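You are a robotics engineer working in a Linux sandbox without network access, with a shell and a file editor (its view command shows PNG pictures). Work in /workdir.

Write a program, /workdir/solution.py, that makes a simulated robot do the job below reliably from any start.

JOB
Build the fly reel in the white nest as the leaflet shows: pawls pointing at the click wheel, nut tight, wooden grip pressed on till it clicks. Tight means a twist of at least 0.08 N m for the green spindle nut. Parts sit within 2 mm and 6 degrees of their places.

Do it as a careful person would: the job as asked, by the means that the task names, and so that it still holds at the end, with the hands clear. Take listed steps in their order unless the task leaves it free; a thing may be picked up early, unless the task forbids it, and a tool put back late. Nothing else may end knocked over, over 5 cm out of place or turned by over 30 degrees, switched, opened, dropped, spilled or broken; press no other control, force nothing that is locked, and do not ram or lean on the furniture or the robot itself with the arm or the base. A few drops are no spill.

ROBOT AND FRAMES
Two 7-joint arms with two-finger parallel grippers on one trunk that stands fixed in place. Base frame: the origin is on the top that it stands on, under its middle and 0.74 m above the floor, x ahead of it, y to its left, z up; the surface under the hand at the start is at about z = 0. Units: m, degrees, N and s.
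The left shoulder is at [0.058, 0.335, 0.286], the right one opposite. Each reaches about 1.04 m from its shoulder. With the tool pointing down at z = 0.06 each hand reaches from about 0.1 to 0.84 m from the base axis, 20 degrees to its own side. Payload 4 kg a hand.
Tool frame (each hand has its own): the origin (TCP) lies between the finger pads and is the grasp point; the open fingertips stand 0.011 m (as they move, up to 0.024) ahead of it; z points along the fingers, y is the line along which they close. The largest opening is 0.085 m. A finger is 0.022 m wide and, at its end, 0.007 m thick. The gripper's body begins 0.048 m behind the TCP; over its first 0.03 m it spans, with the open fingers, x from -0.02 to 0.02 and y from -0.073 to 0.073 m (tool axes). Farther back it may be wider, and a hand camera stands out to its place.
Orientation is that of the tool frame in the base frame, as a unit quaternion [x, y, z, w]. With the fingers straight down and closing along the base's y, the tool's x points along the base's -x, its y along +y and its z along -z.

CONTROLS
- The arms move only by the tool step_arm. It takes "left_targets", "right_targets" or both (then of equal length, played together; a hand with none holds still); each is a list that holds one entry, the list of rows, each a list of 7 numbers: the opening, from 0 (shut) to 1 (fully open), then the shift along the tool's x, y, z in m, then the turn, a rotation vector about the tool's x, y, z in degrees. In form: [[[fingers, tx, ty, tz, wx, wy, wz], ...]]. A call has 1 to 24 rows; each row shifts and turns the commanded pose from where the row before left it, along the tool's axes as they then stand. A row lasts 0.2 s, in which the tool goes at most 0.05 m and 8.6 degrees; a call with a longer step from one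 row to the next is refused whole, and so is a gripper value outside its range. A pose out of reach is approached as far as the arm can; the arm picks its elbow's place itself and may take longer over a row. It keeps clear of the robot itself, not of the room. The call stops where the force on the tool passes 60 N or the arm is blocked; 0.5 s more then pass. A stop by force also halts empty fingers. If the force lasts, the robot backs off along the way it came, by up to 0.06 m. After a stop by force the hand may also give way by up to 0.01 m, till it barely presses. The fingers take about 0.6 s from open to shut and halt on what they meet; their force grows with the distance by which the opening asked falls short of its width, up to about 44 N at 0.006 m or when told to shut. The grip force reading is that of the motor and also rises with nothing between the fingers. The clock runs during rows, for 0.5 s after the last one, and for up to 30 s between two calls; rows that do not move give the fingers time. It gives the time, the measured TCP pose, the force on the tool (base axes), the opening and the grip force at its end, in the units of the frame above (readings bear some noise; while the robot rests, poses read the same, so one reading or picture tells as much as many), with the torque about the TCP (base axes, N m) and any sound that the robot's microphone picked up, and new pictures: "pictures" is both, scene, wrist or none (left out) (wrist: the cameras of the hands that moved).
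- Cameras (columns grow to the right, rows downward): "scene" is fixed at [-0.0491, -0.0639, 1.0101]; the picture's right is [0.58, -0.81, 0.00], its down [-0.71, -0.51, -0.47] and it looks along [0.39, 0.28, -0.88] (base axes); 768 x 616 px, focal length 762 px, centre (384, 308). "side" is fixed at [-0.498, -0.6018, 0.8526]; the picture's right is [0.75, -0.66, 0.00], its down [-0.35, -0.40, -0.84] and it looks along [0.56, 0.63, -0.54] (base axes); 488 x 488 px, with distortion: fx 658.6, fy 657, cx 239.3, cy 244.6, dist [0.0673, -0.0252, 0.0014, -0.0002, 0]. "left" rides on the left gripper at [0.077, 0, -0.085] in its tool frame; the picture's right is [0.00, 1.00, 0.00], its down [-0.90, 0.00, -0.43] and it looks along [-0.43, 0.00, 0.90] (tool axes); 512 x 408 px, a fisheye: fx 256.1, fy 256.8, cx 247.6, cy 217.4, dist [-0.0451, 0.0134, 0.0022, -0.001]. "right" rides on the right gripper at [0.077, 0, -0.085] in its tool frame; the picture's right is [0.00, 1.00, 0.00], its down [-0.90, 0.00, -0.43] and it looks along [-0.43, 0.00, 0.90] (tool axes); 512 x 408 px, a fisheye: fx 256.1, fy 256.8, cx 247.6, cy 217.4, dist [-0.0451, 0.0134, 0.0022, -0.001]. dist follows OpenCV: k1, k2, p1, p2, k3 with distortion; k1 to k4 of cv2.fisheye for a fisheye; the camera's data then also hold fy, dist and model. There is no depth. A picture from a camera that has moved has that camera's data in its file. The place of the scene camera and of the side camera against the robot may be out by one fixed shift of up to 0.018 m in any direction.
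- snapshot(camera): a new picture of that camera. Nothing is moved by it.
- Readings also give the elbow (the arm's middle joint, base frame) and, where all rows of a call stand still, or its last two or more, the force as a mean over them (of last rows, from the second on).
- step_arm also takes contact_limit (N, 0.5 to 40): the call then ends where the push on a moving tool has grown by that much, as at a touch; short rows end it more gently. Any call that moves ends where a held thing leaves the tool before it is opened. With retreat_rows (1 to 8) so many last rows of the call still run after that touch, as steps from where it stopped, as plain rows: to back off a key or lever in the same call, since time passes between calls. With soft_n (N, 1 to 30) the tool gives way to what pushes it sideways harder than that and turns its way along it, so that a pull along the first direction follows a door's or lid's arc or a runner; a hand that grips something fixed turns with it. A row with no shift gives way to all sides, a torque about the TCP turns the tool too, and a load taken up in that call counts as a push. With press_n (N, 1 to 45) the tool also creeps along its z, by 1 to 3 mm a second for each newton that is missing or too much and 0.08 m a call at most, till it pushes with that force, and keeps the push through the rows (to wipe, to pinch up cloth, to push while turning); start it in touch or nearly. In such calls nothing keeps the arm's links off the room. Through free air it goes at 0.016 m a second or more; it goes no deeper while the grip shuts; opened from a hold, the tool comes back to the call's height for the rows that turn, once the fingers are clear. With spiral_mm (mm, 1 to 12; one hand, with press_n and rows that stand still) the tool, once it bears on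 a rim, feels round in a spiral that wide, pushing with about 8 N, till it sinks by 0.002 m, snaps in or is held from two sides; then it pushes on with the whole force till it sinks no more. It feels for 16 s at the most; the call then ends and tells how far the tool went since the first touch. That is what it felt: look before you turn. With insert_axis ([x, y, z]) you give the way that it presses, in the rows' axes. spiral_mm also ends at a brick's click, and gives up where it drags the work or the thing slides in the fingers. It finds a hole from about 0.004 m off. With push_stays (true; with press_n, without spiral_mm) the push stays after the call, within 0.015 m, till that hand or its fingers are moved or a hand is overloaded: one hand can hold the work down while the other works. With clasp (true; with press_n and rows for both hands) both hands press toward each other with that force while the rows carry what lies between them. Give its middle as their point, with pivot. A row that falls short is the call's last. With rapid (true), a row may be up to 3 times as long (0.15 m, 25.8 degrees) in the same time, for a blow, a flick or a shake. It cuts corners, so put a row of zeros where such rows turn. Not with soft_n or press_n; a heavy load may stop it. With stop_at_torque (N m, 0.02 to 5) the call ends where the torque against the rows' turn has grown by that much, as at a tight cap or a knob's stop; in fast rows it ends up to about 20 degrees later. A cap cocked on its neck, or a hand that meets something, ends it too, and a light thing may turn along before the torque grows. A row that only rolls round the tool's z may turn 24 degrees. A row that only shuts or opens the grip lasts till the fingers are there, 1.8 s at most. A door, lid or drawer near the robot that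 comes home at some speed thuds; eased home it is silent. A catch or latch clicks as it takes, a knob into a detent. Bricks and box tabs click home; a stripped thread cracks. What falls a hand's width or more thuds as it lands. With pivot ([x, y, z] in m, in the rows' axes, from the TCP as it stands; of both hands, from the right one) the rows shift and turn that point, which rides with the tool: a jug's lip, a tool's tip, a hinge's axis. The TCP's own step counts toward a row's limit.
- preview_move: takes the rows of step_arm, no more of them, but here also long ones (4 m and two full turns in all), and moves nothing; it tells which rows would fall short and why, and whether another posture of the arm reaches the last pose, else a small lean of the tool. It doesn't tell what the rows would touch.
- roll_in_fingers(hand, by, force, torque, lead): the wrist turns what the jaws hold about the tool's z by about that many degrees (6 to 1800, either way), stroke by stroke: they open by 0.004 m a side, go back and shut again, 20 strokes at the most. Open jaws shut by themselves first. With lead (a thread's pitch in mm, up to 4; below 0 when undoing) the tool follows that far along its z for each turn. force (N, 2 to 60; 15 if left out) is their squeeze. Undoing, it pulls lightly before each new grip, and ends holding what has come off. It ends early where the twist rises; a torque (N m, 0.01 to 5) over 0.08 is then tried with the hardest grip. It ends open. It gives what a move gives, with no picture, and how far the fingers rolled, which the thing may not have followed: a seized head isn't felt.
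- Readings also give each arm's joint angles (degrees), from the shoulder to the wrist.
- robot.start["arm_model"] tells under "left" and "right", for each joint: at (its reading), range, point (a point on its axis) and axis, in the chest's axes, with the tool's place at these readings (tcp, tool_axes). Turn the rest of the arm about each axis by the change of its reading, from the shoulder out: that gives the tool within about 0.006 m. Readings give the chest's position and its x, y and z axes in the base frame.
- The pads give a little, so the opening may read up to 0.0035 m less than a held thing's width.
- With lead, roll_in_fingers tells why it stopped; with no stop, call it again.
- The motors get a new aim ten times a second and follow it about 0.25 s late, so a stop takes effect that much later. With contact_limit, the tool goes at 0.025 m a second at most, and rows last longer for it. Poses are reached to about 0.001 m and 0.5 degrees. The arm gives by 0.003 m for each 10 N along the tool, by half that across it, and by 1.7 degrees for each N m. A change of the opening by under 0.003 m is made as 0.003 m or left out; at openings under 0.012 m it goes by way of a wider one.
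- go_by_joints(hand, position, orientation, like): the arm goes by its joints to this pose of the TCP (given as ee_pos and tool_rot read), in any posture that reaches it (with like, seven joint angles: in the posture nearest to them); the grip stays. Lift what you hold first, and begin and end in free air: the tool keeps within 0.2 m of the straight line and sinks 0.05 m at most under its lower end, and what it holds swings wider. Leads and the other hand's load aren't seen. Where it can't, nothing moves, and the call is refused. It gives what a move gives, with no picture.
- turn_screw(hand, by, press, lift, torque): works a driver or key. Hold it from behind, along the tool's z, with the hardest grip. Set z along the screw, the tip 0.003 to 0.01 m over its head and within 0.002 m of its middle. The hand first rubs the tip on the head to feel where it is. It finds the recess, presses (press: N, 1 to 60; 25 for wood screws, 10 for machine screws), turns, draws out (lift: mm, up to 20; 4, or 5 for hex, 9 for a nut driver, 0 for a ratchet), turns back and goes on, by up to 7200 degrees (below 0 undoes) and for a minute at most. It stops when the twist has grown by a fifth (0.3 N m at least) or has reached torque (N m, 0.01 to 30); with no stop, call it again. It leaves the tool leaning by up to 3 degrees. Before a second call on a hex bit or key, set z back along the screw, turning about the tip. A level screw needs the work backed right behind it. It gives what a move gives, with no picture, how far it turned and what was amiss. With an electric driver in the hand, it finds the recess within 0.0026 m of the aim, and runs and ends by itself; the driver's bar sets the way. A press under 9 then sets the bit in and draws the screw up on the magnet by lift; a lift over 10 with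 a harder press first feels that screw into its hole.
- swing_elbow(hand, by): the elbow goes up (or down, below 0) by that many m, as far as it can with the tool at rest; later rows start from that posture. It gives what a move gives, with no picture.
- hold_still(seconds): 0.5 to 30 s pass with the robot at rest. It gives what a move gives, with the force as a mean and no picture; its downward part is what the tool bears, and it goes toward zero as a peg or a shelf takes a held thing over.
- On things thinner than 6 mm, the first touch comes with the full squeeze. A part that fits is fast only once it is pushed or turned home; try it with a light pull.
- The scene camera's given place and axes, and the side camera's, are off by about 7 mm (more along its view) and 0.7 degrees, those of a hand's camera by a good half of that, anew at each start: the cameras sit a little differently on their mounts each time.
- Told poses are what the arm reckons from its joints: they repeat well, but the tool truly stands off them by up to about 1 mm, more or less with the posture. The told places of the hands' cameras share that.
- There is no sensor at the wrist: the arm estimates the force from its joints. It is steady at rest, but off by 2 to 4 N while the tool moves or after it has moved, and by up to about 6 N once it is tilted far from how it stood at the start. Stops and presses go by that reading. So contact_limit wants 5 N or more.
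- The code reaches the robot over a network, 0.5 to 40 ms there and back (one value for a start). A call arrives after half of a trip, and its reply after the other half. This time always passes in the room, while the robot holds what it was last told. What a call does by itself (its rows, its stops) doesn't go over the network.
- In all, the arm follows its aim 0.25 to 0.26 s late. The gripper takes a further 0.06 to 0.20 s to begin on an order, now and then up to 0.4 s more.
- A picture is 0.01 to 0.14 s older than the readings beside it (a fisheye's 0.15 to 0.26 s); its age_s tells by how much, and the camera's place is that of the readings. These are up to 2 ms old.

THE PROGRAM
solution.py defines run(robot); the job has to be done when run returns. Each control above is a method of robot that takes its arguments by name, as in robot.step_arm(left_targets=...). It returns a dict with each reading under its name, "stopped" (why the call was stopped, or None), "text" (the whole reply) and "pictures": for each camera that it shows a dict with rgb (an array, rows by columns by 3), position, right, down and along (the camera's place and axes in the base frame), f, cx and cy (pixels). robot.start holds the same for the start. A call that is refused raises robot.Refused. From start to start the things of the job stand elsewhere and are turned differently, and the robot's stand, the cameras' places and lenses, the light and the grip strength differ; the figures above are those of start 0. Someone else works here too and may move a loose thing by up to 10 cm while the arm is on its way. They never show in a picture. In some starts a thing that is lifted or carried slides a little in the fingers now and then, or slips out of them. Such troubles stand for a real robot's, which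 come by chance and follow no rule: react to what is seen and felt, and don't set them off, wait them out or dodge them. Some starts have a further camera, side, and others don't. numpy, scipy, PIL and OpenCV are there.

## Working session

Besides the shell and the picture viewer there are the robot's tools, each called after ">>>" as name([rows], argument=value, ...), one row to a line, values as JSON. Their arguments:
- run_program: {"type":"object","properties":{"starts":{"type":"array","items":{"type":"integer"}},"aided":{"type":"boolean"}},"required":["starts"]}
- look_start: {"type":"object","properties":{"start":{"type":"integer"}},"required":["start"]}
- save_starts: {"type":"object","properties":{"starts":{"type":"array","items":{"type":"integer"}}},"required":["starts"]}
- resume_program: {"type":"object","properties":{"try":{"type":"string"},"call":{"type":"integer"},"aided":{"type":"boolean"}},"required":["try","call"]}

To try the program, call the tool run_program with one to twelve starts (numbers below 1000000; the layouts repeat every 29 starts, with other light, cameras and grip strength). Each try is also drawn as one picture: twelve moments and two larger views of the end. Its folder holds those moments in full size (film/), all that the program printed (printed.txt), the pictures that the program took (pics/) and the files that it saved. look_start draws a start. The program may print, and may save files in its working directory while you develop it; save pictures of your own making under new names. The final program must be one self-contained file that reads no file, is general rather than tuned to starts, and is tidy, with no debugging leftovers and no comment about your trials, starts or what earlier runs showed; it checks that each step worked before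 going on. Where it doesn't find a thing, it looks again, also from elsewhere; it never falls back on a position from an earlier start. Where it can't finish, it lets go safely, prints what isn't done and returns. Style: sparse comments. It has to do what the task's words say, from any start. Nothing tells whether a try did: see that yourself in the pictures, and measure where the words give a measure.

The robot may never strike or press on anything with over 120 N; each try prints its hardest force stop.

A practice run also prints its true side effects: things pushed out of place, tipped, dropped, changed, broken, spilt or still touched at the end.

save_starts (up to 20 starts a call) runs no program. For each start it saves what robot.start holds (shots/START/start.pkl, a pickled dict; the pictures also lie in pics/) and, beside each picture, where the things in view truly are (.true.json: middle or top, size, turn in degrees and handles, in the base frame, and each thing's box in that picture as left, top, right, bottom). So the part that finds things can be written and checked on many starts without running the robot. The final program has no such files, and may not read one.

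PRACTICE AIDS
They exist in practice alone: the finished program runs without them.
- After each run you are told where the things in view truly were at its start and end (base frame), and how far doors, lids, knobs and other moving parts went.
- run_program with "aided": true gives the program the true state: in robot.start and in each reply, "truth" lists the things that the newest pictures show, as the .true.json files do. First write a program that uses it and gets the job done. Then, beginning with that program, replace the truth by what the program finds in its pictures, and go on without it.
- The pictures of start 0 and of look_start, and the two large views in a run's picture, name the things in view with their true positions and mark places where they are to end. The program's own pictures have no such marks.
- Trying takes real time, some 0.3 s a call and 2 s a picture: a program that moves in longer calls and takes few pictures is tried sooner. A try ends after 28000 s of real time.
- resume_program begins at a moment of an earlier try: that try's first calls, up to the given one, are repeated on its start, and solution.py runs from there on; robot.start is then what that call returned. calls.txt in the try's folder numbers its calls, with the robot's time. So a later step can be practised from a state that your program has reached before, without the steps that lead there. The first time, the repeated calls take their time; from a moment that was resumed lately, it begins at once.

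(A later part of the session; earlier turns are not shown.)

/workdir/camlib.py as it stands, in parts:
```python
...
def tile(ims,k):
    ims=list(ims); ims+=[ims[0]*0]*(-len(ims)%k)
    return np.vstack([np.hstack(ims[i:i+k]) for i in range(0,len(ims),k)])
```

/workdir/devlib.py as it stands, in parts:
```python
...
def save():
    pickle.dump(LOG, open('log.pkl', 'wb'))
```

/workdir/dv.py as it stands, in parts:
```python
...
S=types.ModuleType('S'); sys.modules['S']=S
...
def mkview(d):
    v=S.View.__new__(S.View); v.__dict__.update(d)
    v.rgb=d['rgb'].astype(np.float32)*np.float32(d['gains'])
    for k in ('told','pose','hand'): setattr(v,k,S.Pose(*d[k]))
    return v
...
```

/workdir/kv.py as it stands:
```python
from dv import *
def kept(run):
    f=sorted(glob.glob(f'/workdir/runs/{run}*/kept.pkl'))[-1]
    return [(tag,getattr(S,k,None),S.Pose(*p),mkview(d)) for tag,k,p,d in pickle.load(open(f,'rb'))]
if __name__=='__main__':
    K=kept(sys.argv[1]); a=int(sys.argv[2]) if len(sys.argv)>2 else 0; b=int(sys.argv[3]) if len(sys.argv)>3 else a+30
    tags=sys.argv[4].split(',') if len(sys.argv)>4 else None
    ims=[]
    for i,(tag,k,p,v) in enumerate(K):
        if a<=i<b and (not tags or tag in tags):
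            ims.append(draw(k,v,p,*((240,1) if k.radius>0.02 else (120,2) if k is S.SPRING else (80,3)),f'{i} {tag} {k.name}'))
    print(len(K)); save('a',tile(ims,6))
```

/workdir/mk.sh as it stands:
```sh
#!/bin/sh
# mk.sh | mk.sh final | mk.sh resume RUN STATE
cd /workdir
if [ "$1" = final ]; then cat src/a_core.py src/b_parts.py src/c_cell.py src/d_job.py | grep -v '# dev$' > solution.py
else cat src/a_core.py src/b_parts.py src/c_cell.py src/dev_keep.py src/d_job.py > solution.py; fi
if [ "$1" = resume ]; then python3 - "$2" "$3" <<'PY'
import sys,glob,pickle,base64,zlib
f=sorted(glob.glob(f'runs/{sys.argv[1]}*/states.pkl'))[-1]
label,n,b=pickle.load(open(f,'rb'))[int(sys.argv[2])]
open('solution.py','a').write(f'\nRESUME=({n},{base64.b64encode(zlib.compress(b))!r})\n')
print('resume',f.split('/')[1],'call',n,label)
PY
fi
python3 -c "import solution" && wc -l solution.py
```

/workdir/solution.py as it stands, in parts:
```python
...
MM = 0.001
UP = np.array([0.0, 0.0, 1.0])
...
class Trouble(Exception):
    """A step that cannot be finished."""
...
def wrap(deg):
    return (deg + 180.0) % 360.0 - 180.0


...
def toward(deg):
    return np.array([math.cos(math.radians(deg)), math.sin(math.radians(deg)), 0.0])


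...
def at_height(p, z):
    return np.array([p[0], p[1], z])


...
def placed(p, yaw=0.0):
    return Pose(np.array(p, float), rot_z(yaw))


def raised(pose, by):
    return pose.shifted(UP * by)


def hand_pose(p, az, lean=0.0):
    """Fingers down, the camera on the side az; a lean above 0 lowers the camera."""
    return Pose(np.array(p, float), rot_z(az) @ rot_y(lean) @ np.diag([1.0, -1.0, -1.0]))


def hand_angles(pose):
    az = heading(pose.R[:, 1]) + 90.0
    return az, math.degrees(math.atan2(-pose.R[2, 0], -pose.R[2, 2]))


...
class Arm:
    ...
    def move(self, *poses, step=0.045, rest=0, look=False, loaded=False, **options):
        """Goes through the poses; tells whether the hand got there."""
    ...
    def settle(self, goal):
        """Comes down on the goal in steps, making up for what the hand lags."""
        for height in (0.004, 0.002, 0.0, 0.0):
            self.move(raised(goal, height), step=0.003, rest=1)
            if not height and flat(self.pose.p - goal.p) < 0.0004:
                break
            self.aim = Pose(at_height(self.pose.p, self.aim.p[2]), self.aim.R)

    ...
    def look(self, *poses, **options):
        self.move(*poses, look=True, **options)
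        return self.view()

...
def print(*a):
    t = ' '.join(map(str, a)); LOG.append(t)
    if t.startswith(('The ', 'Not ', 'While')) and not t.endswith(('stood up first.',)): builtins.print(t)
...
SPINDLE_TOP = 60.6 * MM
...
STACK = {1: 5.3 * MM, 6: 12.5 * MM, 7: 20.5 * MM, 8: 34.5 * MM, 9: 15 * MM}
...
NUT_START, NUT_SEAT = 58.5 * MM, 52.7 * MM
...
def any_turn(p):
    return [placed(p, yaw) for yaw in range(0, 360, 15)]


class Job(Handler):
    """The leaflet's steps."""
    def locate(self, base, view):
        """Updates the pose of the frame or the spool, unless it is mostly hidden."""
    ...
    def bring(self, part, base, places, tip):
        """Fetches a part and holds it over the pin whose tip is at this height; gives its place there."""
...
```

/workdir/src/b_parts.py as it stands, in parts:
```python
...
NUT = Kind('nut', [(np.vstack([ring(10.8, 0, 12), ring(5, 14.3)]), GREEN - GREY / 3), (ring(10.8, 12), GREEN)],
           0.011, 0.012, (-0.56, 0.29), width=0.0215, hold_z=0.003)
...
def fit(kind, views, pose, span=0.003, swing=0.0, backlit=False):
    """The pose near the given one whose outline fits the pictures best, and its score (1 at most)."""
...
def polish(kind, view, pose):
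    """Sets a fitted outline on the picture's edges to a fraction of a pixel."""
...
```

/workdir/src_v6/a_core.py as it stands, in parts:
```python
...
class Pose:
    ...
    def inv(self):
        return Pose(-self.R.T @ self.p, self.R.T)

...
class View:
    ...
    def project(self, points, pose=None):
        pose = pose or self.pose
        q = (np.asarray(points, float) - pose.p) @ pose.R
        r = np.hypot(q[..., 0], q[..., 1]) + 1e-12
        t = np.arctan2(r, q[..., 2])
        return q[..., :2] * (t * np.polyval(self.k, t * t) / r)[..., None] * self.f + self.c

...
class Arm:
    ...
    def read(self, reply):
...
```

```bash
cd /workdir && cat $(ls -d runs/* | tail -1)/log.txt | cut -c1-170
```

```text
== state 0 nut call 280
plan nut right [105.  -0.] [78. -0.] [ 0.    0.   26.96] 22 0.0 [ 31.  47. -45.  87.  36.  62.  -7.]
  seen [0.24 0.  ] 0.0 0.52
  seen [-0.07 -0.2 ] 0.0 0.42
  down [-0.07  0.63 -0.16] False [ 0.6  0.2 -0.6]
  closed 0.0211 0.28 [ 0.14 -0.62  0.35] 0.1
  carried 0.0211 0.27 [ 0.23 -0.26  0.  ] -0.0
  base [-0.22  0.  ] 0.32 0.52
trial (-0.7, 0) 3.5 at [-1.    0.06 -3.39] [-0.1 -0.9 -0.2] ([0, 0, 34], 0, [343, 100, 41], [1.0, 179.0])
      0.0243 ([1, 0, 31], 0, [343, 100, 41], [1.0, 179.0])
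      0.0243 ([1, 0, 31], 0, [343, 100, 41], [1.0, 179.0])
      0.0243 ([1, 0, 31], 0, [343, 100, 41], [1.0, 179.0])
  placed [ 0.39 -0.33] 0.0 0.29
  base [0.37 0.27] 0.0 0.48
   regrip [ 0.  0. -0.] [-0.5 -0.6  0.7] ([0, 0, 31], 0, [343, 100, 41], [2.0, 180.0])
   up 1.5 [ 0.3 -3.4 -4.5] ([0, 0, 30], 1, [344, 98, 42], [1.0, 179.0])
   up 3 [-0.2 -2.  -2.6] ([0, 0, 34], 0, [342, 99, 41], [1.0, 180.0])
   up 5 [-0.8 -2.  -2.4] ([1, 0, 36], 0, [342, 99, 41], [1.0, 180.0])
trial (0, 0.8) 3.5 at [-0.34  0.37 -3.8 ] [-0.6 -1.1 -0.7] ([2, 1, 34], 0, [342, 99, 41], [1.0, 180.0])
      0.0253 ([-1, 0, 31], 0, [343, 99, 41], [1.0, 180.0])
      0.0253 ([-1, 0, 31], 0, [343, 99, 41], [1.0, 180.0])
      0.0253 ([-1, 0, 31], 0, [343, 99, 41], [1.0, 180.0])
  placed [-0.93 -0.62] 0.0 0.32
  base [ 0.23 -1.08] 0.7 0.48
   regrip [ 0.   0.  -0.3] [-0.6 -2.1  1.1] ([0, 0, 31], 0, [343, 99, 41], [2.0, 179.0])
   up 1.5 [-1.4  0.1 -0.3] ([-1, -1, 32], 0, [344, 99, 41], [0.0, 178.0])
   up 3 [-1.5 -0.2 -1.1] ([-1, -1, 34], 0, [344, 99, 41], [0.0, 178.0])
   up 5 [-1.3  0.3 -2.2] ([0, -1, 36], 0, [344, 99, 41], [0.0, 178.0])
trial (0, -1.2) 3.5 at [ 0.23 -0.36 -3.5 ] [-0.2 -0.1 -0.6] ([-2, -1, 34], 0, [344, 99, 41], [0.0, 178.0])
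      0.0243 ([-128, 233, -29], 62, [342, 98, 41], [1.0, 178.0])
      0.0243 ([-181, 263, -34], 0, [342, 98, 41], [1.0, 178.0])
      0.0243 ([-181, 263, -34], 0, [342, 98, 41], [1.0, 178.0])
Not done: fell. Still to fit: nut, grip
The verdict: 11 seen; frame z 0.037 tilt 0 odd: [('green spindle nut', np.float64(6.0), 0, 0), ('wooden grip', np.float64(192.9), 0, 86)]
```

```bash
cd /workdir && python3 - <<'E'
from kv import *
import re
for d in sorted(glob.glob('runs/0[2345]*_start*')):
    if not os.path.exists(d+'/kept.pkl'): continue
    try: raw=pickle.load(open(d+'/kept.pkl','rb'))
    except Exception as e: continue
    idx=[i for i,r in enumerate(raw) if r[1]=='NUT' and r[0] in('hover','placed','release') and r[3].get('truth')]
    if len(idx)<2: continue
    def pw(i):
        TT=raw[i][3]['truth']; F=[t for t in TT if t['name']=='fly reel frame']
        return [int(S.wrap(2*(t['yaw']-F[0]['yaw']))/2) for t in TT if t['name']=='red pawl'] if F else None
    def fr(i): return np.array([t for t in raw[i][3]['truth'] if t['name']=='fly reel spool'][0]['centre'])*1000
    h=[i for i in idx if raw[i][0]=='hover'][-1]
    print(d[5:],'rel' if any(raw[i][0]=='release' for i in idx) else 'FIRM',pw(h),pw(idx[-1]),pw(len(raw)-1),(fr(idx[-1])-fr(h)).round())
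E
grep -l "jolt\|capture" runs/*/solution.py | head -3
```

```text
037_start60 FIRM [1, 0] [-13, 2] [-13, 2] [1. 0. 0.]
037_start63 FIRM [0, 0] [-1, 0] [-1, 0] [0. 0. 0.]
045_start58 rel [-1, 1] [0, 1] [-1, 1] [ 1. -1.  0.]
045_start59 rel [2, 0] [2, 0] [2, 0] [0. 0. 0.]
045_start60 rel [0, 0] [0, -1] [0, -1] [-1.  0.  0.]
045_start61 rel [-2, 1] [-2, 1] [-2, 1] [0. 2. 0.]
045_start62 rel [0, 1] [0, 0] [1, 1] [0. 1. 0.]
045_start63 rel [0, 2] [1, 2] [1, 2] [1. 0. 0.]
045_start64 rel [2, -1] [2, 0] [1, -1] [0. 0. 0.]
047_start66 rel [0, 0] [0, 0] [0, 0] [0. 0. 0.]
047_start68 rel [0, 0] [-1, -1] [-1, -1] [0. 0. 0.]
047_start69 rel [0, 1] [0, 1] [0, 1] [0. 0. 0.]
047_start71 rel [1, -1] [1, 1] [1, 1] [ 1. -1.  0.]
047_start72 rel [1, 0] [1, 1] [1, 1] [0. 0. 0.]
051_start73 rel [0, 2] [-1, 1] [0, 1] [ 0. -1.  0.]
051_start74 rel [0, -3] [0, -3] [0, -3] [1. 0. 0.]
051_start75 rel [4, 2] [3, 2] [3, 2] [1. 1. 0.]
051_start77 rel [0, 1] [0, 1] [0, 1] [ 1. -2.  0.]
051_start78 rel [0, -1] [0, -1] [0, -1] [0. 0. 0.]
051_start79 rel [0, -2] [0, 3] [0, 3] [0. 2. 0.]
051_start80 rel [0, 0] [0, -1] [0, -1] [1. 2. 0.]
052_start65 rel [-1, -2] [-2, -1] [-1, -1] [-1.  0.  0.]
052_start70 rel [-2, -1] [-1, -1] [-1, -1] [ 0. -1.  0.]
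052_start76 rel [-1, 0] [-1, 0] [-1, 0] [0. 0. 0.]
052_start81 rel [0, -3] [1, -2] [1, -2] [0. 0. 0.]
052_start82 rel [-2, 0] [-1, -1] [-1, -1] [-2.  0. -1.]
052_start85 rel [-1, 0] [0, 0] [0, 0] [-1. -1.  0.]
053_start76 FIRM [1, -1] [1, 0] [1, 0] [ 0. -1.  0.]
runs/043_start63/solution.py
runs/044_start63/solution.py
runs/045_start58/solution.py
```

```bash
cd /workdir && ls -d runs/03[7-9]* runs/04[0-4]*; for r in 041 042 043 044; do for d in runs/${r}_*; do echo == $d; cat $d/log.txt $d/printed.txt 2>/dev/null | cut -c1-170 | head -32; done; done; awk '/== state [0-9]* nut/,/== state [0-9]* grip/' runs/037_start60/log.txt | cut -c1-170
```

```text
runs/037_start58
runs/037_start59
runs/037_start60
runs/037_start61
runs/037_start62
runs/037_start63
runs/037_start64
runs/037_start65
runs/038_start64
runs/039_start60
runs/040_start60
runs/041_start60
runs/042_start60
runs/043_start63
runs/044_start63
== runs/041_start60
== state 0 nut call 225
plan nut left [ 0. -0.] [25. -0.] [ 0.    0.   26.96] 0.8
  seen [ 0.06 -0.24] 0.0 0.66
  seen [-0.24  0.17] 0.0 0.54
  down [ 0.35 -0.64 -0.36] False [-0.1  0.4 -0.8]
  closed 0.0216 0.35 [-0.38 -0.35  0.22] -0.0
  carried 0.0216 0.44 [ 0.29  0.16 -0.  ] -0.0
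  base [ 0.53 -0.75] -0.19 0.7
Not done: exp. Still to fit: nut, grip
The verdict: 3 seen; frame z 0.037 tilt 0 odd: [('green spindle nut', np.float64(20.0), 0, 0), ('wooden grip', np.float64(100.2), 0, 86)]
hover [('rame', 362, 80, 37, -96, 0), (' nut', 354, 80, 84, -67, 0)] 
0 0 dropped [('rame', 362, 80, 37, -96, 0), (' nut', 354, 81, 72, -68, 0)] 
lifted [ 0.4  0.3 -2.7] [('rame', 363, 79, 37, -95, 0), (' nut', 355, 81, 81, -67, 0)] 
1.2 0 dropped [('rame', 362, 80, 37, -95, 0), (' nut', 354, 80, 72, -69, 0)] 
lifted [ 0.3 -0.3 -2.1] [('rame', 362, 80, 37, -95, 0), (' nut', 354, 80, 81, -69, 0)] 
0 1.5 dropped [('rame', 362, 80, 37, -95, 0), (' nut', 502, 40, 7, 137, 180)] 
lifted [ 0.1 -0.3 -2.8] [('rame', 362, 80, 37, -95, 0), (' nut', 502, 40, 7, 137, 180)] 
-2 0 dropped [('rame', 362, 80, 37, -95, 0), (' nut', 502, 40, 7, 137, 180)] 
lifted [ 0.3  1.1 -2. ] [('rame', 362, 80, 37, -95, 0), (' nut', 502, 40, 7, 137, 180)] 
0 -2.5 dropped [('rame', 362, 80, 37, -95, 0), (' nut', 502, 40, 7, 137, 180)] 
lifted [ 0.3 -0.1 -2.5] [('rame', 362, 80, 37, -95, 0), (' nut', 502, 40, 7, 137, 180)] 
3 0 dropped [('rame', 362, 80, 37, -95, 0), (' nut', 502, 40, 7, 137, 180)] 
lifted [ 1.5  0.4 -3.2] [('rame', 362, 80, 37, -95, 0), (' nut', 502, 40, 7, 137, 180)] 
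Not done: exp. Still to fit: nut, grip
The verdict: 3 seen; frame z 0.037 tilt 0 odd: [('green spindle nut', np.float64(20.0), 0, 0), ('wooden grip', np.float64(100.2), 0, 86)]
== runs/042_start60
== state 0 spool call 212
plan spool left [202.  -0.] [39. -0.] [ 0.    0.   50.88] 0.6
  seen [ 1.45 -0.34] 0.2 0.91
  seen [-0.26  0.35] -0.2 0.76
  down [-0.28  0.    0.42] False [ 0.9 -0.6  0.1]
  closed 0.0239 0.62 [-0.    0.27 -0.5 ] -0.0
  carried 0.0239 0.66 [ 0.2  -0.07 -0.  ] 0.0
  lowered [0.1  0.1  2.22] True [1.4 0.7 0.5] 
  placed [-0.57  0.43] 0.4 0.84
== state 1 nut call 226
plan nut left [ 0. -0.] [24. -0.] [ 0.    0.   26.96] 0.8
  seen [ 0.24 -0.09] 0.0 0.69
  seen [-0.18  0.  ] 0.0 0.55
  down [-0.29 -1.01 -0.36] False [ 0.2 -0.8 -0.2]
  closed 0.0216 0.35 [-0.1  -0.31  0.16] 0.2
  carried 0.0216 0.46 [0.1  0.23 0.  ] -0.0
  base [ 0.24 -0.75] -0.5 0.7
Not done: exp. Still to fit: nut, grip
The verdict: 11 seen; frame z 0.037 tilt 0 odd: [('green spindle nut', np.float64(20.1), 0, 0), ('wooden grip', np.float64(100.2), 0, 86)]
['red pawl', 'pawl spring', 'red pawl', 'pawl spring']
hover [-96, 84, -96] [[362, 80, 37], [354, 81, 83]]
first [ 0.03 -0.62  9.  ] 5.1 [-97, 82, -98] [[362, 81, 37], [354, 82, 72]]
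lifted [-97, 80, -98] [[362, 80, 37], [354, 82, 80]]
dir 0 r 1.8 [ 1.8 -1.1] 4.9 [-97, 71, -105] [[363, 81, 37], [355, 82, 72]]
lifted [-96, 70, -104] [[362, 80, 37], [353, 82, 80]]
dir 180 r 0.5 [-0.6  0.1] 4.7 [-96, 69, -101] [[362, 81, 37], [354, 82, 72]]
lifted [-96, 69, -101] [[362, 81, 37], [354, 82, 80]]
dir 90 r 1.8 [0.  1.7] 5.1 [-97, 69, -103] [[362, 81, 37], [353, 82, 72]]
lifted [-97, 69, -103] [[361, 81, 37], [353, 82, 80]]
dir 270 r 1.8 [ 0.4 -1.7] 4.8 [-95, 73, -101] [[361, 80, 37], [353, 80, 72]]
Not done: exp. Still to fit: nut, grip
The verdict: 11 seen; frame z 0.037 tilt 0 odd: [('green spindle nut', np.float64(20.1), 0, 0), ('wooden grip', np.float64(100.2), 0, 86)]
== runs/043_start63
plan pawl left [139.  15.] [ 30. -63.] [10.42  2.15 27.52] 16 5.1 [ 56.  24.   2. 120.  18.  44.  49.]
  seen [ 0.65 -0.26] -0.9 0.63
  seen [-0.51  0.32] 0.0 0.41
  down [ 0.33 -0.14 -0.52] False [-0.2 -0.9  0. ]
  closed 0.0161 0.21 [0.25 0.18 0.41] -0.5
  carried 0.0161 0.21 [-0.12 -0.37 -0.  ] -0.9
  lowered [ 0.21 -0.09  3.42] True [0.7 0.2 1.8] 
  seen [-1.78  3.7 ] 138.9 0.35
plan spring right [84. 15.] [  0. -63.] [10.18 18.25 24.75] 48 3.7 [ 24.  33. -49.  63.  25.  93. -62.]
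  seen [-0.8   0.45] 0.2 0.68
  seen [ 0.38 -0.6 ] 0.0 0.59
  down [-0.18 -0.84 -0.05] False [ 0.1 -0.2  0.1]
  closed 0.0475 0.49 [ 1.34  0.26 -0.28] 0.5
   SHORT [ 143.82 -106.57   39.37] [ -0. -63.] [ 144.3 -105.8   40.1] [ -0. -63.] [ 1.5 -1.9 -1.8] [147.4, 64.1, 21.6, 132.7, 41.7, 39.3, -175.4] {'stopped': 'stopped in 
   unwound [-58.1, 27.4, 21.5, 63.8, -9.7, 90.5, -37.8]
plan spacer left [ 0. 15.] [ 60. -63.] [ 9.42  0.   27.52] 14 5.8 [ 34.  29. -29.  64.  14.  91. -55.]
  seen [ 0.   -0.89] 0.0 0.8
  seen [0.51 0.11] 0.0 0.72
  down [ 0.51 -0.65  0.38] False [ 1.2 -0.6 -1.5]
  closed 0.0137 0.56 [-0.04 -0.12 -0.46] 0.1
  carried 0.0137 0.27 [ 0.48 -0.05 -0.  ] 0.0
  lowered [-0.18 -0.8   3.91] True [1.4 0.  0.2] 
plan bearing left [ 0. 15.] [270. -63.] [ 8.42  0.   27.52] 16 3.0 [ 44.  31. -25. 132.  34.  23.  66.]
  seen [ 0.14 -0.14] 0.0 0.99
  seen [ 0.42 -0.06] 0.0 0.96
  down [ 0.04 -0.04  0.18] False [ 0.6 -0.8 -2.3]
  closed 0.0161 0.91 [ 0.27 -0.04 -0.42] -0.1
  carried 0.0161 0.19 [ 0.6   0.63 -0.  ] 0.0
  lowered [0.16 0.15 4.64] True [ 0.7 -0.8  0.8] 
plan nut left [ 0. 15.] [270. -63.] [ 5.61  0.   27.29] 22 2.0 [-24.  47. -63. 133.  67.  45.  31.]
  seen [-0.88 -0.65] 0.0 0.47
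  seen [ 0.4  -0.06] 0.0 0.4
== runs/044_start63
== state 0 click wheel call 181
   unwound [-59.3, 27.0, 20.0, 64.4, -8.9, 89.9, -37.6]
   preview 15 right hand would fall short: row 8, 9 (row 8: joint 6, 7 at its end (1 is at the shoulder); short by 0.002 m and 31.0 degrees; another posture of the arm re
   unwound [-58.7, 27.1, 20.1, 64.2, -9.0, 90.0, -38.5]
stock 11 / 11 [('spoo', 362, -116, 0, 0.94), ('clic', 229, -34, 0, 0.52), ('nut', 267, 223, 0, 0.6), ('bear', 203, 223, 0, 0.99), ('bear', 41, 143, 0, 0.86), ('grip', 437
   preview 23 left hand would fall short: row 22 (row 22: the arm would meet the robot's body; short by 0.001 m and 26.0 degrees; another posture of the arm reaches the l
   preview 16 left hand would fall short: row 15 (row 15: the arm would meet the robot's body; short by 0.007 m and 30.0 degrees; another posture of the arm reaches the l
   preview 16 left hand would fall short: row 15 (row 15: the arm would meet the robot's body; short by 0.003 m and 15.0 degrees; another posture of the arm reaches the l
plan click wheel left [206.  -0.] [ 30. -60.] [ 8.5   0.   25.19] 23 2.5 [ 74.  29.  44.  67. -20.  92. -29.]
  seen [ 0.97 -1.75] -176.4 0.38
  seen [-0.11  0.16] -179.1 0.36
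  down [0.22 0.21 0.51] False [ 0.3 -0.3 -1.1]
  closed 0.0221 0.25 [ 0.54  0.05 -0.05] 0.2
  carried 0.0221 0.25 [-0.1   0.07 -0.  ] -0.4
  lowered [-0.05  0.6   3.82] True [0.2 0.5 1.8] 
  seen [-5.28 -2.  ] 0.0 0.46
The click wheel once more: it had to be stood up first.
== state 1 click wheel call 227
plan click wheel left [30. -0.] [64. -0.] [ 0.    0.   25.68] 23 0.0 [ 101.   60.    5.   93.   41.   76. -156.]
  seen [-0.18  0.32] 0.0 0.61
  seen [-0.15 -0.35] 0.0 0.6
  down [-0.45 -0.07  0.02] False [ 0.   0.2 -0.9]
  closed 0.0223 0.56 [ 0.36  0.12 -0.13] 0.0
  carried 0.0223 0.41 [ 0.12  0.02 -0.  ] -0.0
  base [-1.01 -1.41] 0.0 0.44
  lowered [ 0.34 -0.13  2.79] False [0.  0.1 3.5] 
  base [-0.23 -0.9 ] 0.42 0.42
  placed [-0.94 -0.22] -0.0 0.53
== state 2 pawl call 240
plan pawl left [29. -0.] [ 30. -60.] [ 8.    1.19 25.5 ] 14 1.6 [  34.   23.  -10.  125.    7.   33. -113.]
  seen [-0.14 -0.35] 3.6 0.6
  seen [ 0.41 -0.12] -0.9 0.46
== state 11 nut call 225
plan nut left [ 0. -0.] [25. -0.] [ 0.    0.   26.96] 0.8
  seen [0.09 0.  ] 0.0 0.67
  seen [1.04 0.  ] 0.0 0.55
  down [ 0.04 -1.   -0.36] False [-0.4  0.3 -0.3]
  closed 0.0216 0.35 [-1.43 -0.33  0.39] 0.0
  carried 0.0216 0.38 [0.39 0.06 0.  ] 0.0
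  base [-0.08 -0.4 ] -0.38 0.69
  lowered [-0.49 -0.67  5.13] True [ 0.2  0.4 -1. ] 
  rolled {'fingers rolled': 1010.0, 'strokes': 6} 3.6
  rolled {'fingers rolled': 890.0, 'strokes': 6} 6.4
  rolled {'stopped': 'the twist at the wrist rose to the torque asked for', 'fingers rolled': 245.0, 'strokes': 4} 7.3
  base [-0.82  1.08] 0.0 0.81
  placed [ 1.17 -0.22] 0.0 0.64
== state 12 grip call 240
```

```bash
cd /workdir && cat > nutstat.py <<'E'
from kv import *
import re
D=[]
for d in sorted(glob.glob('runs/0[4-9]*_start*')):
    if not os.path.exists(d+'/kept.pkl'): continue
    raw=pickle.load(open(d+'/kept.pkl','rb'))
    for i,(tag,k,p,v) in enumerate(raw):
        if tag=='release' and i+1<len(raw):
            D.append((d[5:],[(t,getattr(S,k),S.Pose(*p),mkview(v)) for t,k,p,v in raw[i-3:i+2]])); break
E
python3 - <<'E'
exec(open('nutstat.py').read())
np.set_printoptions(precision=2,suppress=True,linewidth=200,sign=' ',floatmode='fixed')
rows=[];ims=[]
for name,(cl,ho,ba,re_,pl) in D:
    R=pl[3].hand.R; f=lambda d:(d@R*1000)[:2]
    sp_rel=S.fit(S.SPOOL,[re_[3]],ba[2],0.002,3)[0]; sp_pl=S.fit(S.SPOOL,[pl[3]],ba[2],0.002,3)[0]
    held_c=(cl[3].hand.inv()@cl[2]).p[:2]*1000; held_h=(ho[3].hand.inv()@ho[2]).p[:2]*1000
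    row=np.r_[held_c,held_h,f(re_[2].p-ba[2].p),f(sp_rel.p-ba[2].p),f(sp_pl.p-sp_rel.p),f(pl[2].p-sp_pl.p),f(pl[2].p-re_[2].p)]
    if 'start76' not in name: rows.append(row)
    print(name,row)
    v=ho[3]; c=v.project(ba[2]@np.array([0,0,0.040]))
    im=cv2.resize(cv2.getRectSubPix(v.rgb,(48,48),tuple(map(float,c))),None,fx=4,fy=4,interpolation=cv2.INTER_CUBIC); ims.append(im)
print('held closed | held hover | settle | spool rel-hover | spool moved | nut-spool | snap')
print(np.mean(rows,0)); print(np.std(rows,0))
save('a',tile(ims,7))
E
```

```text
045_start58 [ 0.05  0.03  0.12 -0.20 -0.39  0.38 -0.12 -0.33 -0.41 -0.40  0.42 -0.04  0.27 -1.14]
045_start59 [ 0.24 -0.07 -0.14 -0.09  0.19  0.38  0.13 -0.38 -0.24  0.32  0.37  0.05  0.06 -0.39]
045_start60 [-0.07  0.10 -0.13  0.07 -0.55  0.30  0.02  0.07 -0.33 -0.38  0.26 -0.33  0.49 -0.92]
045_start61 [-0.01  0.11 -0.26  0.01  0.19 -0.03  0.16 -0.29 -0.18  0.07  0.60  0.08  0.39 -0.11]
045_start62 [ 0.33  0.52  0.42  0.48 -0.03 -0.21 -0.20  0.12 -0.09 -0.12  0.47 -0.28  0.21 -0.07]
045_start63 [-0.78 -0.05 -1.92 -0.11 -0.43  0.37  0.31  0.08 -0.74  0.02  1.07 -0.17  1.06 -0.44]
045_start64 [ 0.40 -0.07 -0.21  0.00  0.36  0.46  0.13  0.31 -0.13 -0.01  0.94  0.23  0.58  0.07]
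047_start66 [ 0.47 -0.04  0.11 -0.04 -0.30  0.74 -0.24  0.01  0.11  0.06 -0.00  0.57  0.17 -0.10]
047_start68 [ 0.79  0.08  0.31  0.01 -0.15  0.03  0.13  0.25 -0.05  0.02 -0.28 -0.16 -0.06  0.08]
047_start69 [ 1.34  0.25  0.70 -0.09 -0.20  0.70 -0.01  0.31  0.22 -0.33  0.33  0.05  0.74 -0.67]
047_start71 [-0.21 -0.03 -0.31 -0.16 -0.09 -0.27 -0.04 -0.07  0.19  0.07  0.09 -0.21  0.33  0.06]
047_start72 [-0.22  0.09 -0.14 -0.11  0.48  0.01  0.22 -0.02 -0.33 -0.31  0.61  0.42  0.01  0.08]
051_start73 [ 0.15  0.12 -0.32  0.01 -0.36  0.02  0.00 -0.15 -0.18  0.11  0.37  0.47  0.56  0.40]
051_start74 [-0.29  0.10 -1.13 -0.03 -0.00  0.27  0.13  0.03 -0.45 -0.04  0.70  0.02  0.38 -0.26]
051_start75 [ 0.33  0.01 -0.27  0.09 -0.67  0.18 -0.39  0.13  0.01  0.18  0.83 -0.34  1.12 -0.21]
051_start77 [ 0.05  0.09  0.12  0.14  0.34  0.55  0.20  0.37 -0.39 -0.17  0.39  0.11 -0.14 -0.25]
051_start78 [-0.44  0.49 -1.05  0.34  0.13 -0.74  0.11  0.06 -0.07 -0.13  0.52  0.48  0.43  1.15]
051_start79 [ 0.38  0.29 -0.22  0.16  0.11 -0.17 -0.13  0.49  0.44 -0.20  0.54 -0.30  0.74  0.16]
051_start80 [ 0.77  0.35  0.47  0.29 -0.52 -0.01 -0.10  0.33  0.18 -0.06  0.11 -0.28  0.71  0.01]
052_start65 [-0.03  0.02  0.09  0.01  0.49  0.60  0.13 -0.07 -0.25  0.20  0.72 -0.03  0.10 -0.51]
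052_start70 [ 0.03  0.59 -0.51  0.68 -0.34  0.58  0.28 -0.07 -0.16  0.26  0.09 -0.14  0.56 -0.53]
052_start76 [-0.37 -0.06 -0.40  0.06  0.14 -0.22 -0.27  0.15 -0.78  0.51  4.51 -0.37  3.31  0.52]
052_start81 [-0.34 -0.20 -1.06 -0.15  0.65  0.14 -0.04  0.15  0.18 -0.19  1.14  0.14  0.64 -0.04]
052_start82 [ 0.29  0.21 -0.07  0.19  0.86  0.07 -0.21 -0.08 -0.31  0.08  0.86 -0.50 -0.52 -0.57]
052_start85 [-0.32  0.11 -0.90  0.09  0.15 -0.02  0.14 -0.24 -0.34  0.13 -0.07  0.38 -0.42  0.29]
held closed | held hover | settle | spool rel-hover | spool moved | nut-spool | snap
[ 0.12  0.13 -0.26  0.07 -0.00  0.18  0.02  0.04 -0.14 -0.03  0.46  0.01  0.35 -0.16]
[ 0.45  0.19  0.58  0.21  0.40  0.34  0.17  0.23  0.26  0.20  0.36  0.29  0.40  0.46]
```

View /workdir/v/a.png

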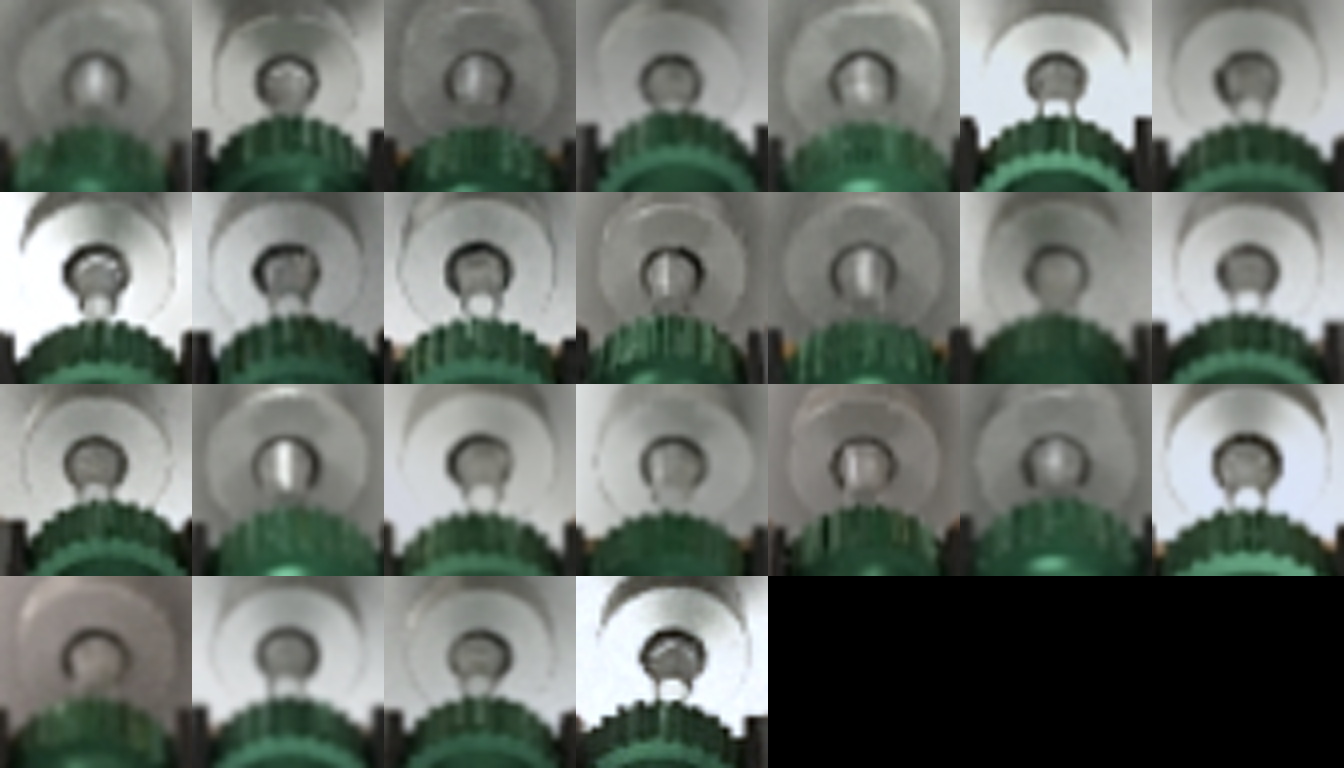

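```bash
cd /workdir && cat > x_nut.py <<'E'

def put_nut(self, part):
    spool, below = self.built[-1], STACK[9]
    place = self.bring(part, spool, any_turn(UP * (NUT_START - below)), SPINDLE_TOP - below + 0.006)
    arm, on = self.grasp.arm, spool.pose @ place @ self.grasp.held.inv()
    def tr():
        T = arm.reply['truth']; g = lambda n: [t for t in T if t['name'] == n]
        n, s, f = g('green spindle nut')[0], g('fly reel spool')[0], g('fly reel frame')[0]
        return (np.array(n['centre']) * 1000).round().astype(int), (np.array(s['centre']) * 1000).round().astype(int), np.array([wrap(2 * (t['yaw'] - f['yaw'])) / 2 for t in g('red pawl')])
    arm.move(raised(on, 0.008), rest=1)
    bias = []
    for d in [(0, 0)] * 3 + [(0.2, 0)] * 5 + [(-0.2, 0)] * 5 + [(0, 0.2)] * 5 + [(0, -0.2)] * 5 + [(0, 0)] * 2:
        arm.read(self.robot.step_arm(**{arm.side + '_targets': [[[0, d[0] * MM, d[1] * MM, 0, 0, 0, 0], [0] * 7]]}))
        print('step', d, (on.inv() @ arm.pose.p * 1000).round(2))
        bias.append(tr()[0] - (arm.pose @ self.grasp.held).p * 1000)
    print('true nut - est', np.mean(bias, 0), 'tool', np.mean(bias, 0) @ on.R)
    rng = np.random.default_rng(1); sb = []
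    for k in range(26):
        self.locate(spool, arm.look(raised(on, 0.02)))
        sb.append(tr()[1] - spool.pose.p * 1000)
        on = Pose((spool.pose @ place @ self.grasp.held.inv()).p, on.R)
        off = (0, 0.6, 1.0, 1.4)[k % 4] * toward(rng.uniform(0, 360))
        goal = on @ placed(off * MM)
        arm.settle(raised(goal, 0.004)); a = tr(); at = (on.inv() @ arm.pose.p * 1000).round(1)[:2]
        for h in (3, 2.5, 2, 1.5, 1, 0.5, 0):
            arm.move(Pose(at_height(arm.aim.p, on.p[2] + h * MM), on.R), loaded=True); b = tr()
            if b[1][2] > 41 or arm.force[2] > 3 or abs(b[0][2] - b[1][2]) < 32: break
        print('firm', at, (a[0] - a[1])[:2], 'h', round((arm.pose.p[2] - on.p[2]) * 1000, 1), 'Fz', arm.force[2], b[0] - b[1], b[1] - a[1], 'pawls', b[2] - a[2], b[2])
        az = hand_angles(on)[0]; p = arm.aim.p
        arm.move(hand_pose(p + UP * 0.0005, az + 90), loaded=True)
        for z in (1.5, 3, 5):
            arm.move(hand_pose(p + UP * z * MM, az + 90), loaded=True)
        if tr()[1][2] > 42: raise Trouble('still on')
    print('true spool - est', np.mean(sb, 0), 'tool', np.mean(sb, 0) @ on.R)
    raise Trouble('end')
Job.put_nut = put_nut
Job.withdraw = lambda self: None
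E
./mk.sh resume 052_start76 11 && cat x_nut.py >> solution.py
```

```text
resume 052_start76 call 280 nut
1714 solution.py
```

>>> resume_program(try="052_start76", call=280, aided=true)

```text
start 76: the program ran to its end; ended at 1004 s after 406 calls; force stops 0; side effects: fly nut is still touched; picture: runs/054_start76/film.png
truly, at the start (base frame, m): fly reel frame middle [0.239, 0.301, 0.031], turned -166.0 degrees; bronze click wheel middle [0.243, 0.063, 0.004], turned -96.0 degrees; red pawl middle [0.115, -0.005, 0.004], turned -174.0 degrees; pawl spring middle [0.099, -0.192, 0.004], turned 123.0 degrees; small spool bearing middle [0.212, 0.392, 0.004], turned -120.0 degrees; red pawl middle [0.111, -0.066, 0.004], turned 20.0 degrees; pawl spring middle [0.187, 0.143, 0.004], turned -92.0 degrees; small spool bearing middle [0.455, -0.035, 0.004], turned -6.0 degrees; brass bearing spacer middle [0.212, 0.205, 0.007], turned 32.0 degrees; fly reel spool middle [0.362, -0.055, 0.02], turned -160.0 degrees; green spindle nut middle [0.095, 0.158, 0.007], turned 75.0 degrees; wooden grip middle [0.27, -0.108, 0.007], turned 89.0 degrees; care kit leaflet middle [0.514, 0.673, 0.133], turned -86.0 degrees; knurled rotor nut middle [0.409, -0.242, 0.007], turned -86.0 degrees; care kit case middle [0.26, 0.609, 0.012], turned -86.0 degrees; fly reel leaflet middle [0.616, 0.119, 0.133], turned -86.0 degrees
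truly, at the end (base frame, m): fly reel frame middle [0.352, 0.099, 0.037], turned -86.0 degrees; pawl spring middle [0.343, 0.068, 0.014], turned -85.0 degrees; fly reel spool middle [0.344, 0.098, 0.041], turned -84.0 degrees; green spindle nut middle [0.344, 0.099, 0.081], turned 85.0 degrees; wooden grip middle [0.27, -0.108, 0.007], turned 89.0 degrees; fly reel leaflet middle [0.616, 0.119, 0.133], turned -86.0 degrees; orange wax stick middle [0.13, 0.797, 0.028], turned -86.0 degrees; gear brush middle [0.062, 0.772, 0.045], turned -86.0 degrees; rusty bearing middle [0.339, -0.248, 0.006], turned -86.0 degrees; knurled rotor nut middle [0.409, -0.242, 0.007], turned -86.0 degrees; green cleaner flask middle [0.058, 0.827, 0.04], turned -86.0 degrees; yellow grease jar middle [0.066, 0.713, 0.021], turned -86.0 degrees; pink swab carton middle [0.072, 0.638, 0.031], turned -86.0 degrees; blue bearing middle [0.272, -0.288, 0.006], turned -86.0 degrees; care kit leaflet middle [0.514, 0.673, 0.133], turned -86.0 degrees; winged drag nut middle [0.463, -0.288, 0.01], turned -86.0 degrees
Not done: end. Still to fit: nut, grip
The verdict: 4 seen; frame z 0.037 tilt 0 odd: [('green spindle nut', np.float64(30.0), 0, 2), ('wooden grip', np.float64(192.8), 0, 86)]
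```

```bash
cd /workdir && cat $(ls -d runs/* | tail -1)/log.txt | grep -v "  base" | cut -c1-170
```

```text
== state 0 nut call 280
plan nut right [105.  -0.] [78. -0.] [ 0.    0.   26.96] 22 0.0 [ 31.  47. -45.  87.  36.  62.  -7.]
  seen [0.32 0.  ] 0.0 0.57
  seen [-0.17 -0.17] 0.0 0.41
  down [-0.05  0.41 -0.06] False [ 0.5  0.2 -0.1]
  closed 0.0211 0.26 [ 0.2  -0.38  0.17] 0.0
  carried 0.0211 0.27 [-0.03 -0.26 -0.  ] -0.0
step (0, 0) [ 0.11 -0.21 -8.52]
step (0, 0) [-0.   -0.29 -8.22]
step (0, 0) [ 0.02 -0.19 -8.32]
step (0.2, 0) [ 0.02 -0.19 -8.22]
step (0.2, 0) [ 0.02 -0.19 -8.22]
step (0.2, 0) [ 0.02 -0.19 -8.22]
step (0.2, 0) [ 1.58  0.01 -8.22]
step (0.2, 0) [ 1.6   0.11 -8.32]
step (-0.2, 0) [ 1.6   0.11 -8.32]
step (-0.2, 0) [ 1.6   0.11 -8.32]
step (-0.2, 0) [ 0.9   0.66 -8.42]
step (-0.2, 0) [ 0.02 -0.19 -8.22]
step (-0.2, 0) [ 0.02 -0.19 -8.12]
step (0, 0.2) [ 0.02 -0.19 -8.12]
step (0, 0.2) [ 0.02 -0.19 -8.12]
step (0, 0.2) [ 0.66  0.5  -8.22]
step (0, 0.2) [ 0.66  0.5  -8.22]
step (0, 0.2) [-0.    1.24 -8.02]
step (0, -0.2) [ 0.07  1.12 -8.02]
step (0, -0.2) [ 0.07  1.12 -8.02]
step (0, -0.2) [ 0.7   0.69 -7.92]
step (0, -0.2) [ 0.1  -0.31 -7.82]
step (0, -0.2) [ 0.12 -0.21 -7.72]
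step (0, 0) [ 0.12 -0.21 -7.72]
step (0, 0) [ 0.12 -0.21 -7.82]
true nut - est [-0.37  1.43  7.37] tool [ 1.31 -0.64 -7.37]
firm [-0.1 -0.3] [0 0] h -0.1 Fz 0.0 [ 0  0 31] [0 0 0] pawls [] []
firm [ 0.3 -0.2] [-1 -1] h -0.2 Fz -2.4 [-1  0 31] [ 0 -1  0] pawls [] []
firm [0.6 0.7] [ 0 -1] h -0.3 Fz -2.5 [ 0  0 30] [ 0 -1  1] pawls [] []
firm [ 1.3 -0.3] [-1  1] h -0.5 Fz -0.9 [ 0  0 30] [-1  0  1] pawls [] []
firm [0.1 0.1] [ 0 -2] h -0.6 Fz -0.9 [ 0  0 31] [ 0 -2  0] pawls [] []
firm [-0.5  0.7] [ 0 -2] h -1.1 Fz -2.1 [ 0  0 31] [ 0 -1  0] pawls [] []
firm [ 0.2 -0.8] [-1  1] h 1.9 Fz 4.6 [-1  2 33] [0 0 0] pawls [] []
firm [-1.3  0.9] [ 0 -1] h -0.1 Fz -3.2 [ 0  0 30] [ 0 -1  1] pawls [] []
firm [ 0.2 -0.1] [1 1] h -0.6 Fz -4.5 [ 0  0 31] [0 0 0] pawls [] []
firm [ 0.8 -0. ] [0 1] h 0.6 Fz -2.6 [ 0  0 31] [0 0 0] pawls [] []
firm [ 0.1 -0.8] [-1  1] h 0.3 Fz -2.5 [-1  0 31] [-1  0  0] pawls [] []
firm [-1.2 -0. ] [ 0 -1] h 1.2 Fz -2.8 [ 0  0 30] [ 0 -1  1] pawls [] []
firm [-0.4  0.1] [ 0 -1] h 1.1 Fz -1.7 [ 0 -1 30] [0 0 1] pawls [] []
firm [ 0.  -0.6] [0 1] h 1.3 Fz 0.4 [ 0  0 31] [0 1 0] pawls [] []
firm [-0.3  1.5] [1 0] h -0.9 Fz -1.1 [ 0  0 33] [1 0 0] pawls [] []
firm [-1.9  0.4] [ 0 -1] h -0.4 Fz -0.4 [ 1 -1 33] [0 0 0] pawls [] []
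firm [ 0.2 -0.2] [0 1] h -0.3 Fz -0.9 [ 0  1 33] [0 0 0] pawls [] []
firm [-0.5  0.3] [1 0] h -1.1 Fz 0.7 [ 1  0 35] [0 0 0] pawls [] []
firm [-0.1  1.2] [2 0] h -0.3 Fz -0.3 [ 1  1 35] [0 0 0] pawls [] []
firm [-0.   1.1] [1 1] h -0.3 Fz -0.6 [ 1  1 35] [0 0 0] pawls [] []
firm [ 0.2 -0.4] [0 1] h -0.3 Fz -0.4 [ 0  1 35] [0 0 0] pawls [] []
firm [-0.5  1. ] [1 0] h -0.9 Fz -1.6 [ 1  0 35] [0 0 0] pawls [] []
firm [-1.6  0.6] [ 1 -1] h -0.6 Fz 0.0 [ 1 -1 35] [0 0 0] pawls [] []
firm [ 1.9 -0.3] [0 3] h -0.4 Fz -1.2 [ 0  3 35] [0 0 0] pawls [] []
firm [-0.1  0.1] [0 1] h -1.2 Fz -1.6 [ 0  1 35] [0 0 0] pawls [] []
firm [-0.4 -0.4] [0 0] h -0.8 Fz 0.3 [ 0  0 35] [0 0 0] pawls [] []
true spool - est [-0.28  0.8  20.  ] tool [  0.67  -0.44 -20.  ]
Not done: end. Still to fit: nut, grip
The verdict: 4 seen; frame z 0.037 tilt 0 odd: [('green spindle nut', np.float64(30.0), 0, 2), ('wooden grip', np.float64(192.8), 0, 86)]
```

```bash
cd /workdir && python3 - <<'E'
exec(open('nutstat.py').read())
np.set_printoptions(precision=2,suppress=True,linewidth=200,sign=' ',floatmode='fixed')
from dataclasses import replace
ring=S.ring
def tr(v,n): 
    t=[t for t in v.truth if t['name']==n]; return np.array(t[0]['centre']) if t else np.full(3,np.nan)
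sil=lambda h,dome,mix:[(np.vstack([ring(10.8,0,h),ring(5,dome)]),mix)]
M={'now':(S.NUT.pieces,0),'now+pol':(S.NUT.pieces,1),
 'sil':(sil(12,14.3,S.GREEN-S.GREY/3),0),'sil+pol':(sil(12,14.3,S.GREEN-S.GREY/3),1),'sil11+pol':(sil(11,14.3,S.GREEN-S.GREY/3),1),
 'silG+pol':(sil(12,14.3,S.GREEN),1),'silR+pol':(sil(12,14.3,np.array([-1,0.5,0])/40),1),
 'both11':(sil(11,14.3,S.GREEN-S.GREY/3)+[(ring(10.8,11),S.GREEN)],0),'both13':(sil(13,14.3,S.GREEN-S.GREY/3)+[(ring(10.8,13),S.GREEN)],0)}
SP={name:[S.polish(S.SPOOL,x[3],S.fit(S.SPOOL,[x[3]],ba[2],0.002,3)[0]) for x in (ho,re_,pl)]+[S.fit(S.SPOOL,[x[3]],ba[2],0.002,3)[0] for x in (ho,re_,pl)] for name,(cl,ho,ba,re_,pl) in D}
for o in (0,3):
    r=[((SP[n][o+1].p-SP[n][o].p)@x[4][3].hand.R*1000)[:2] for n,x in D]; print('spool rel-hover',np.mean(r,0),np.std(r,0))
for key,(pieces,pol) in M.items():
    k=replace(S.NUT,pieces=pieces); rows=[]
    for name,(cl,ho,ba,re_,pl) in D:
        R=pl[3].hand.R; f=lambda d:(d@R*1000)[:2]
        P=[]
        for x in (cl,ho,re_,pl):
            p=S.fit(k,[x[3]],x[2],0.0015)[0]
            P.append(S.polish(k,x[3],p) if pol else p)
        H=[(x[3].hand.inv()@p).p[:2]*1000 for x,p in zip((cl,ho,re_),P)]
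        e=np.nanmean([f(tr(x[3],'green spindle nut')-tr(x[3],'fly reel spool'))-f(p.p-sp.p) for x,p,sp in zip((ho,re_),P[1:],SP[name])],0)
        rows.append(np.r_[H[1]-H[0],H[2]-H[1],f(P[3].p-SP[name][2].p) if '76' not in name else [np.nan]*2,e])
    print(key.ljust(10),np.nanmean(rows,0),np.nanstd(rows,0))
print('hover-closed | release-hover | placed-spool | true-est rel')
E
```

```text
spool rel-hover [ 0.02  0.04] [ 0.15  0.16]
spool rel-hover [ 0.01  0.04] [ 0.18  0.22]
now        [-0.36 -0.03  0.43 -0.00  0.58  0.03 -0.22 -0.02] [ 0.30  0.09  0.27  0.09  0.27  0.26  0.40  0.27]
now+pol    [-0.39 -0.02  0.40  0.00  0.74  0.03 -0.07 -0.03] [ 0.32  0.07  0.29  0.05  0.29  0.25  0.41  0.27]
sil        [-0.25 -0.05  0.43 -0.00  0.35  0.03  0.11 -0.02] [ 0.37  0.12  0.30  0.11  0.31  0.28  0.37  0.29]
sil+pol    [-0.12 -0.02  0.27 -0.00  0.60  0.03  0.16 -0.02] [ 0.15  0.08  0.19  0.05  0.31  0.26  0.37  0.28]
sil11+pol  [-0.07 -0.02  0.20 -0.00 -0.13  0.04  0.63 -0.03] [ 0.11  0.07  0.19  0.05  0.29  0.27  0.39  0.28]
silG+pol   [-0.10 -0.01  0.16 -0.01  0.13  0.03  0.21 -0.02] [ 0.13  0.05  0.18  0.06  0.31  0.25  0.40  0.28]
silR+pol   [-0.67 -0.11  0.41  0.01  0.77  0.02  0.11 -0.02] [ 0.98  1.27  0.21  0.07  0.31  0.27  0.37  0.29]
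both11     [-0.13 -0.02  0.16  0.01 -0.21  0.05  0.45 -0.03] [ 0.13  0.08  0.21  0.05  0.26  0.26  0.42  0.27]
both13     [-0.15 -0.03  0.19 -0.01  1.47  0.02 -1.27 -0.03] [ 0.23  0.13  0.25  0.18  0.27  0.26  0.42  0.27]
hover-closed | release-hover | placed-spool | true-est rel
```

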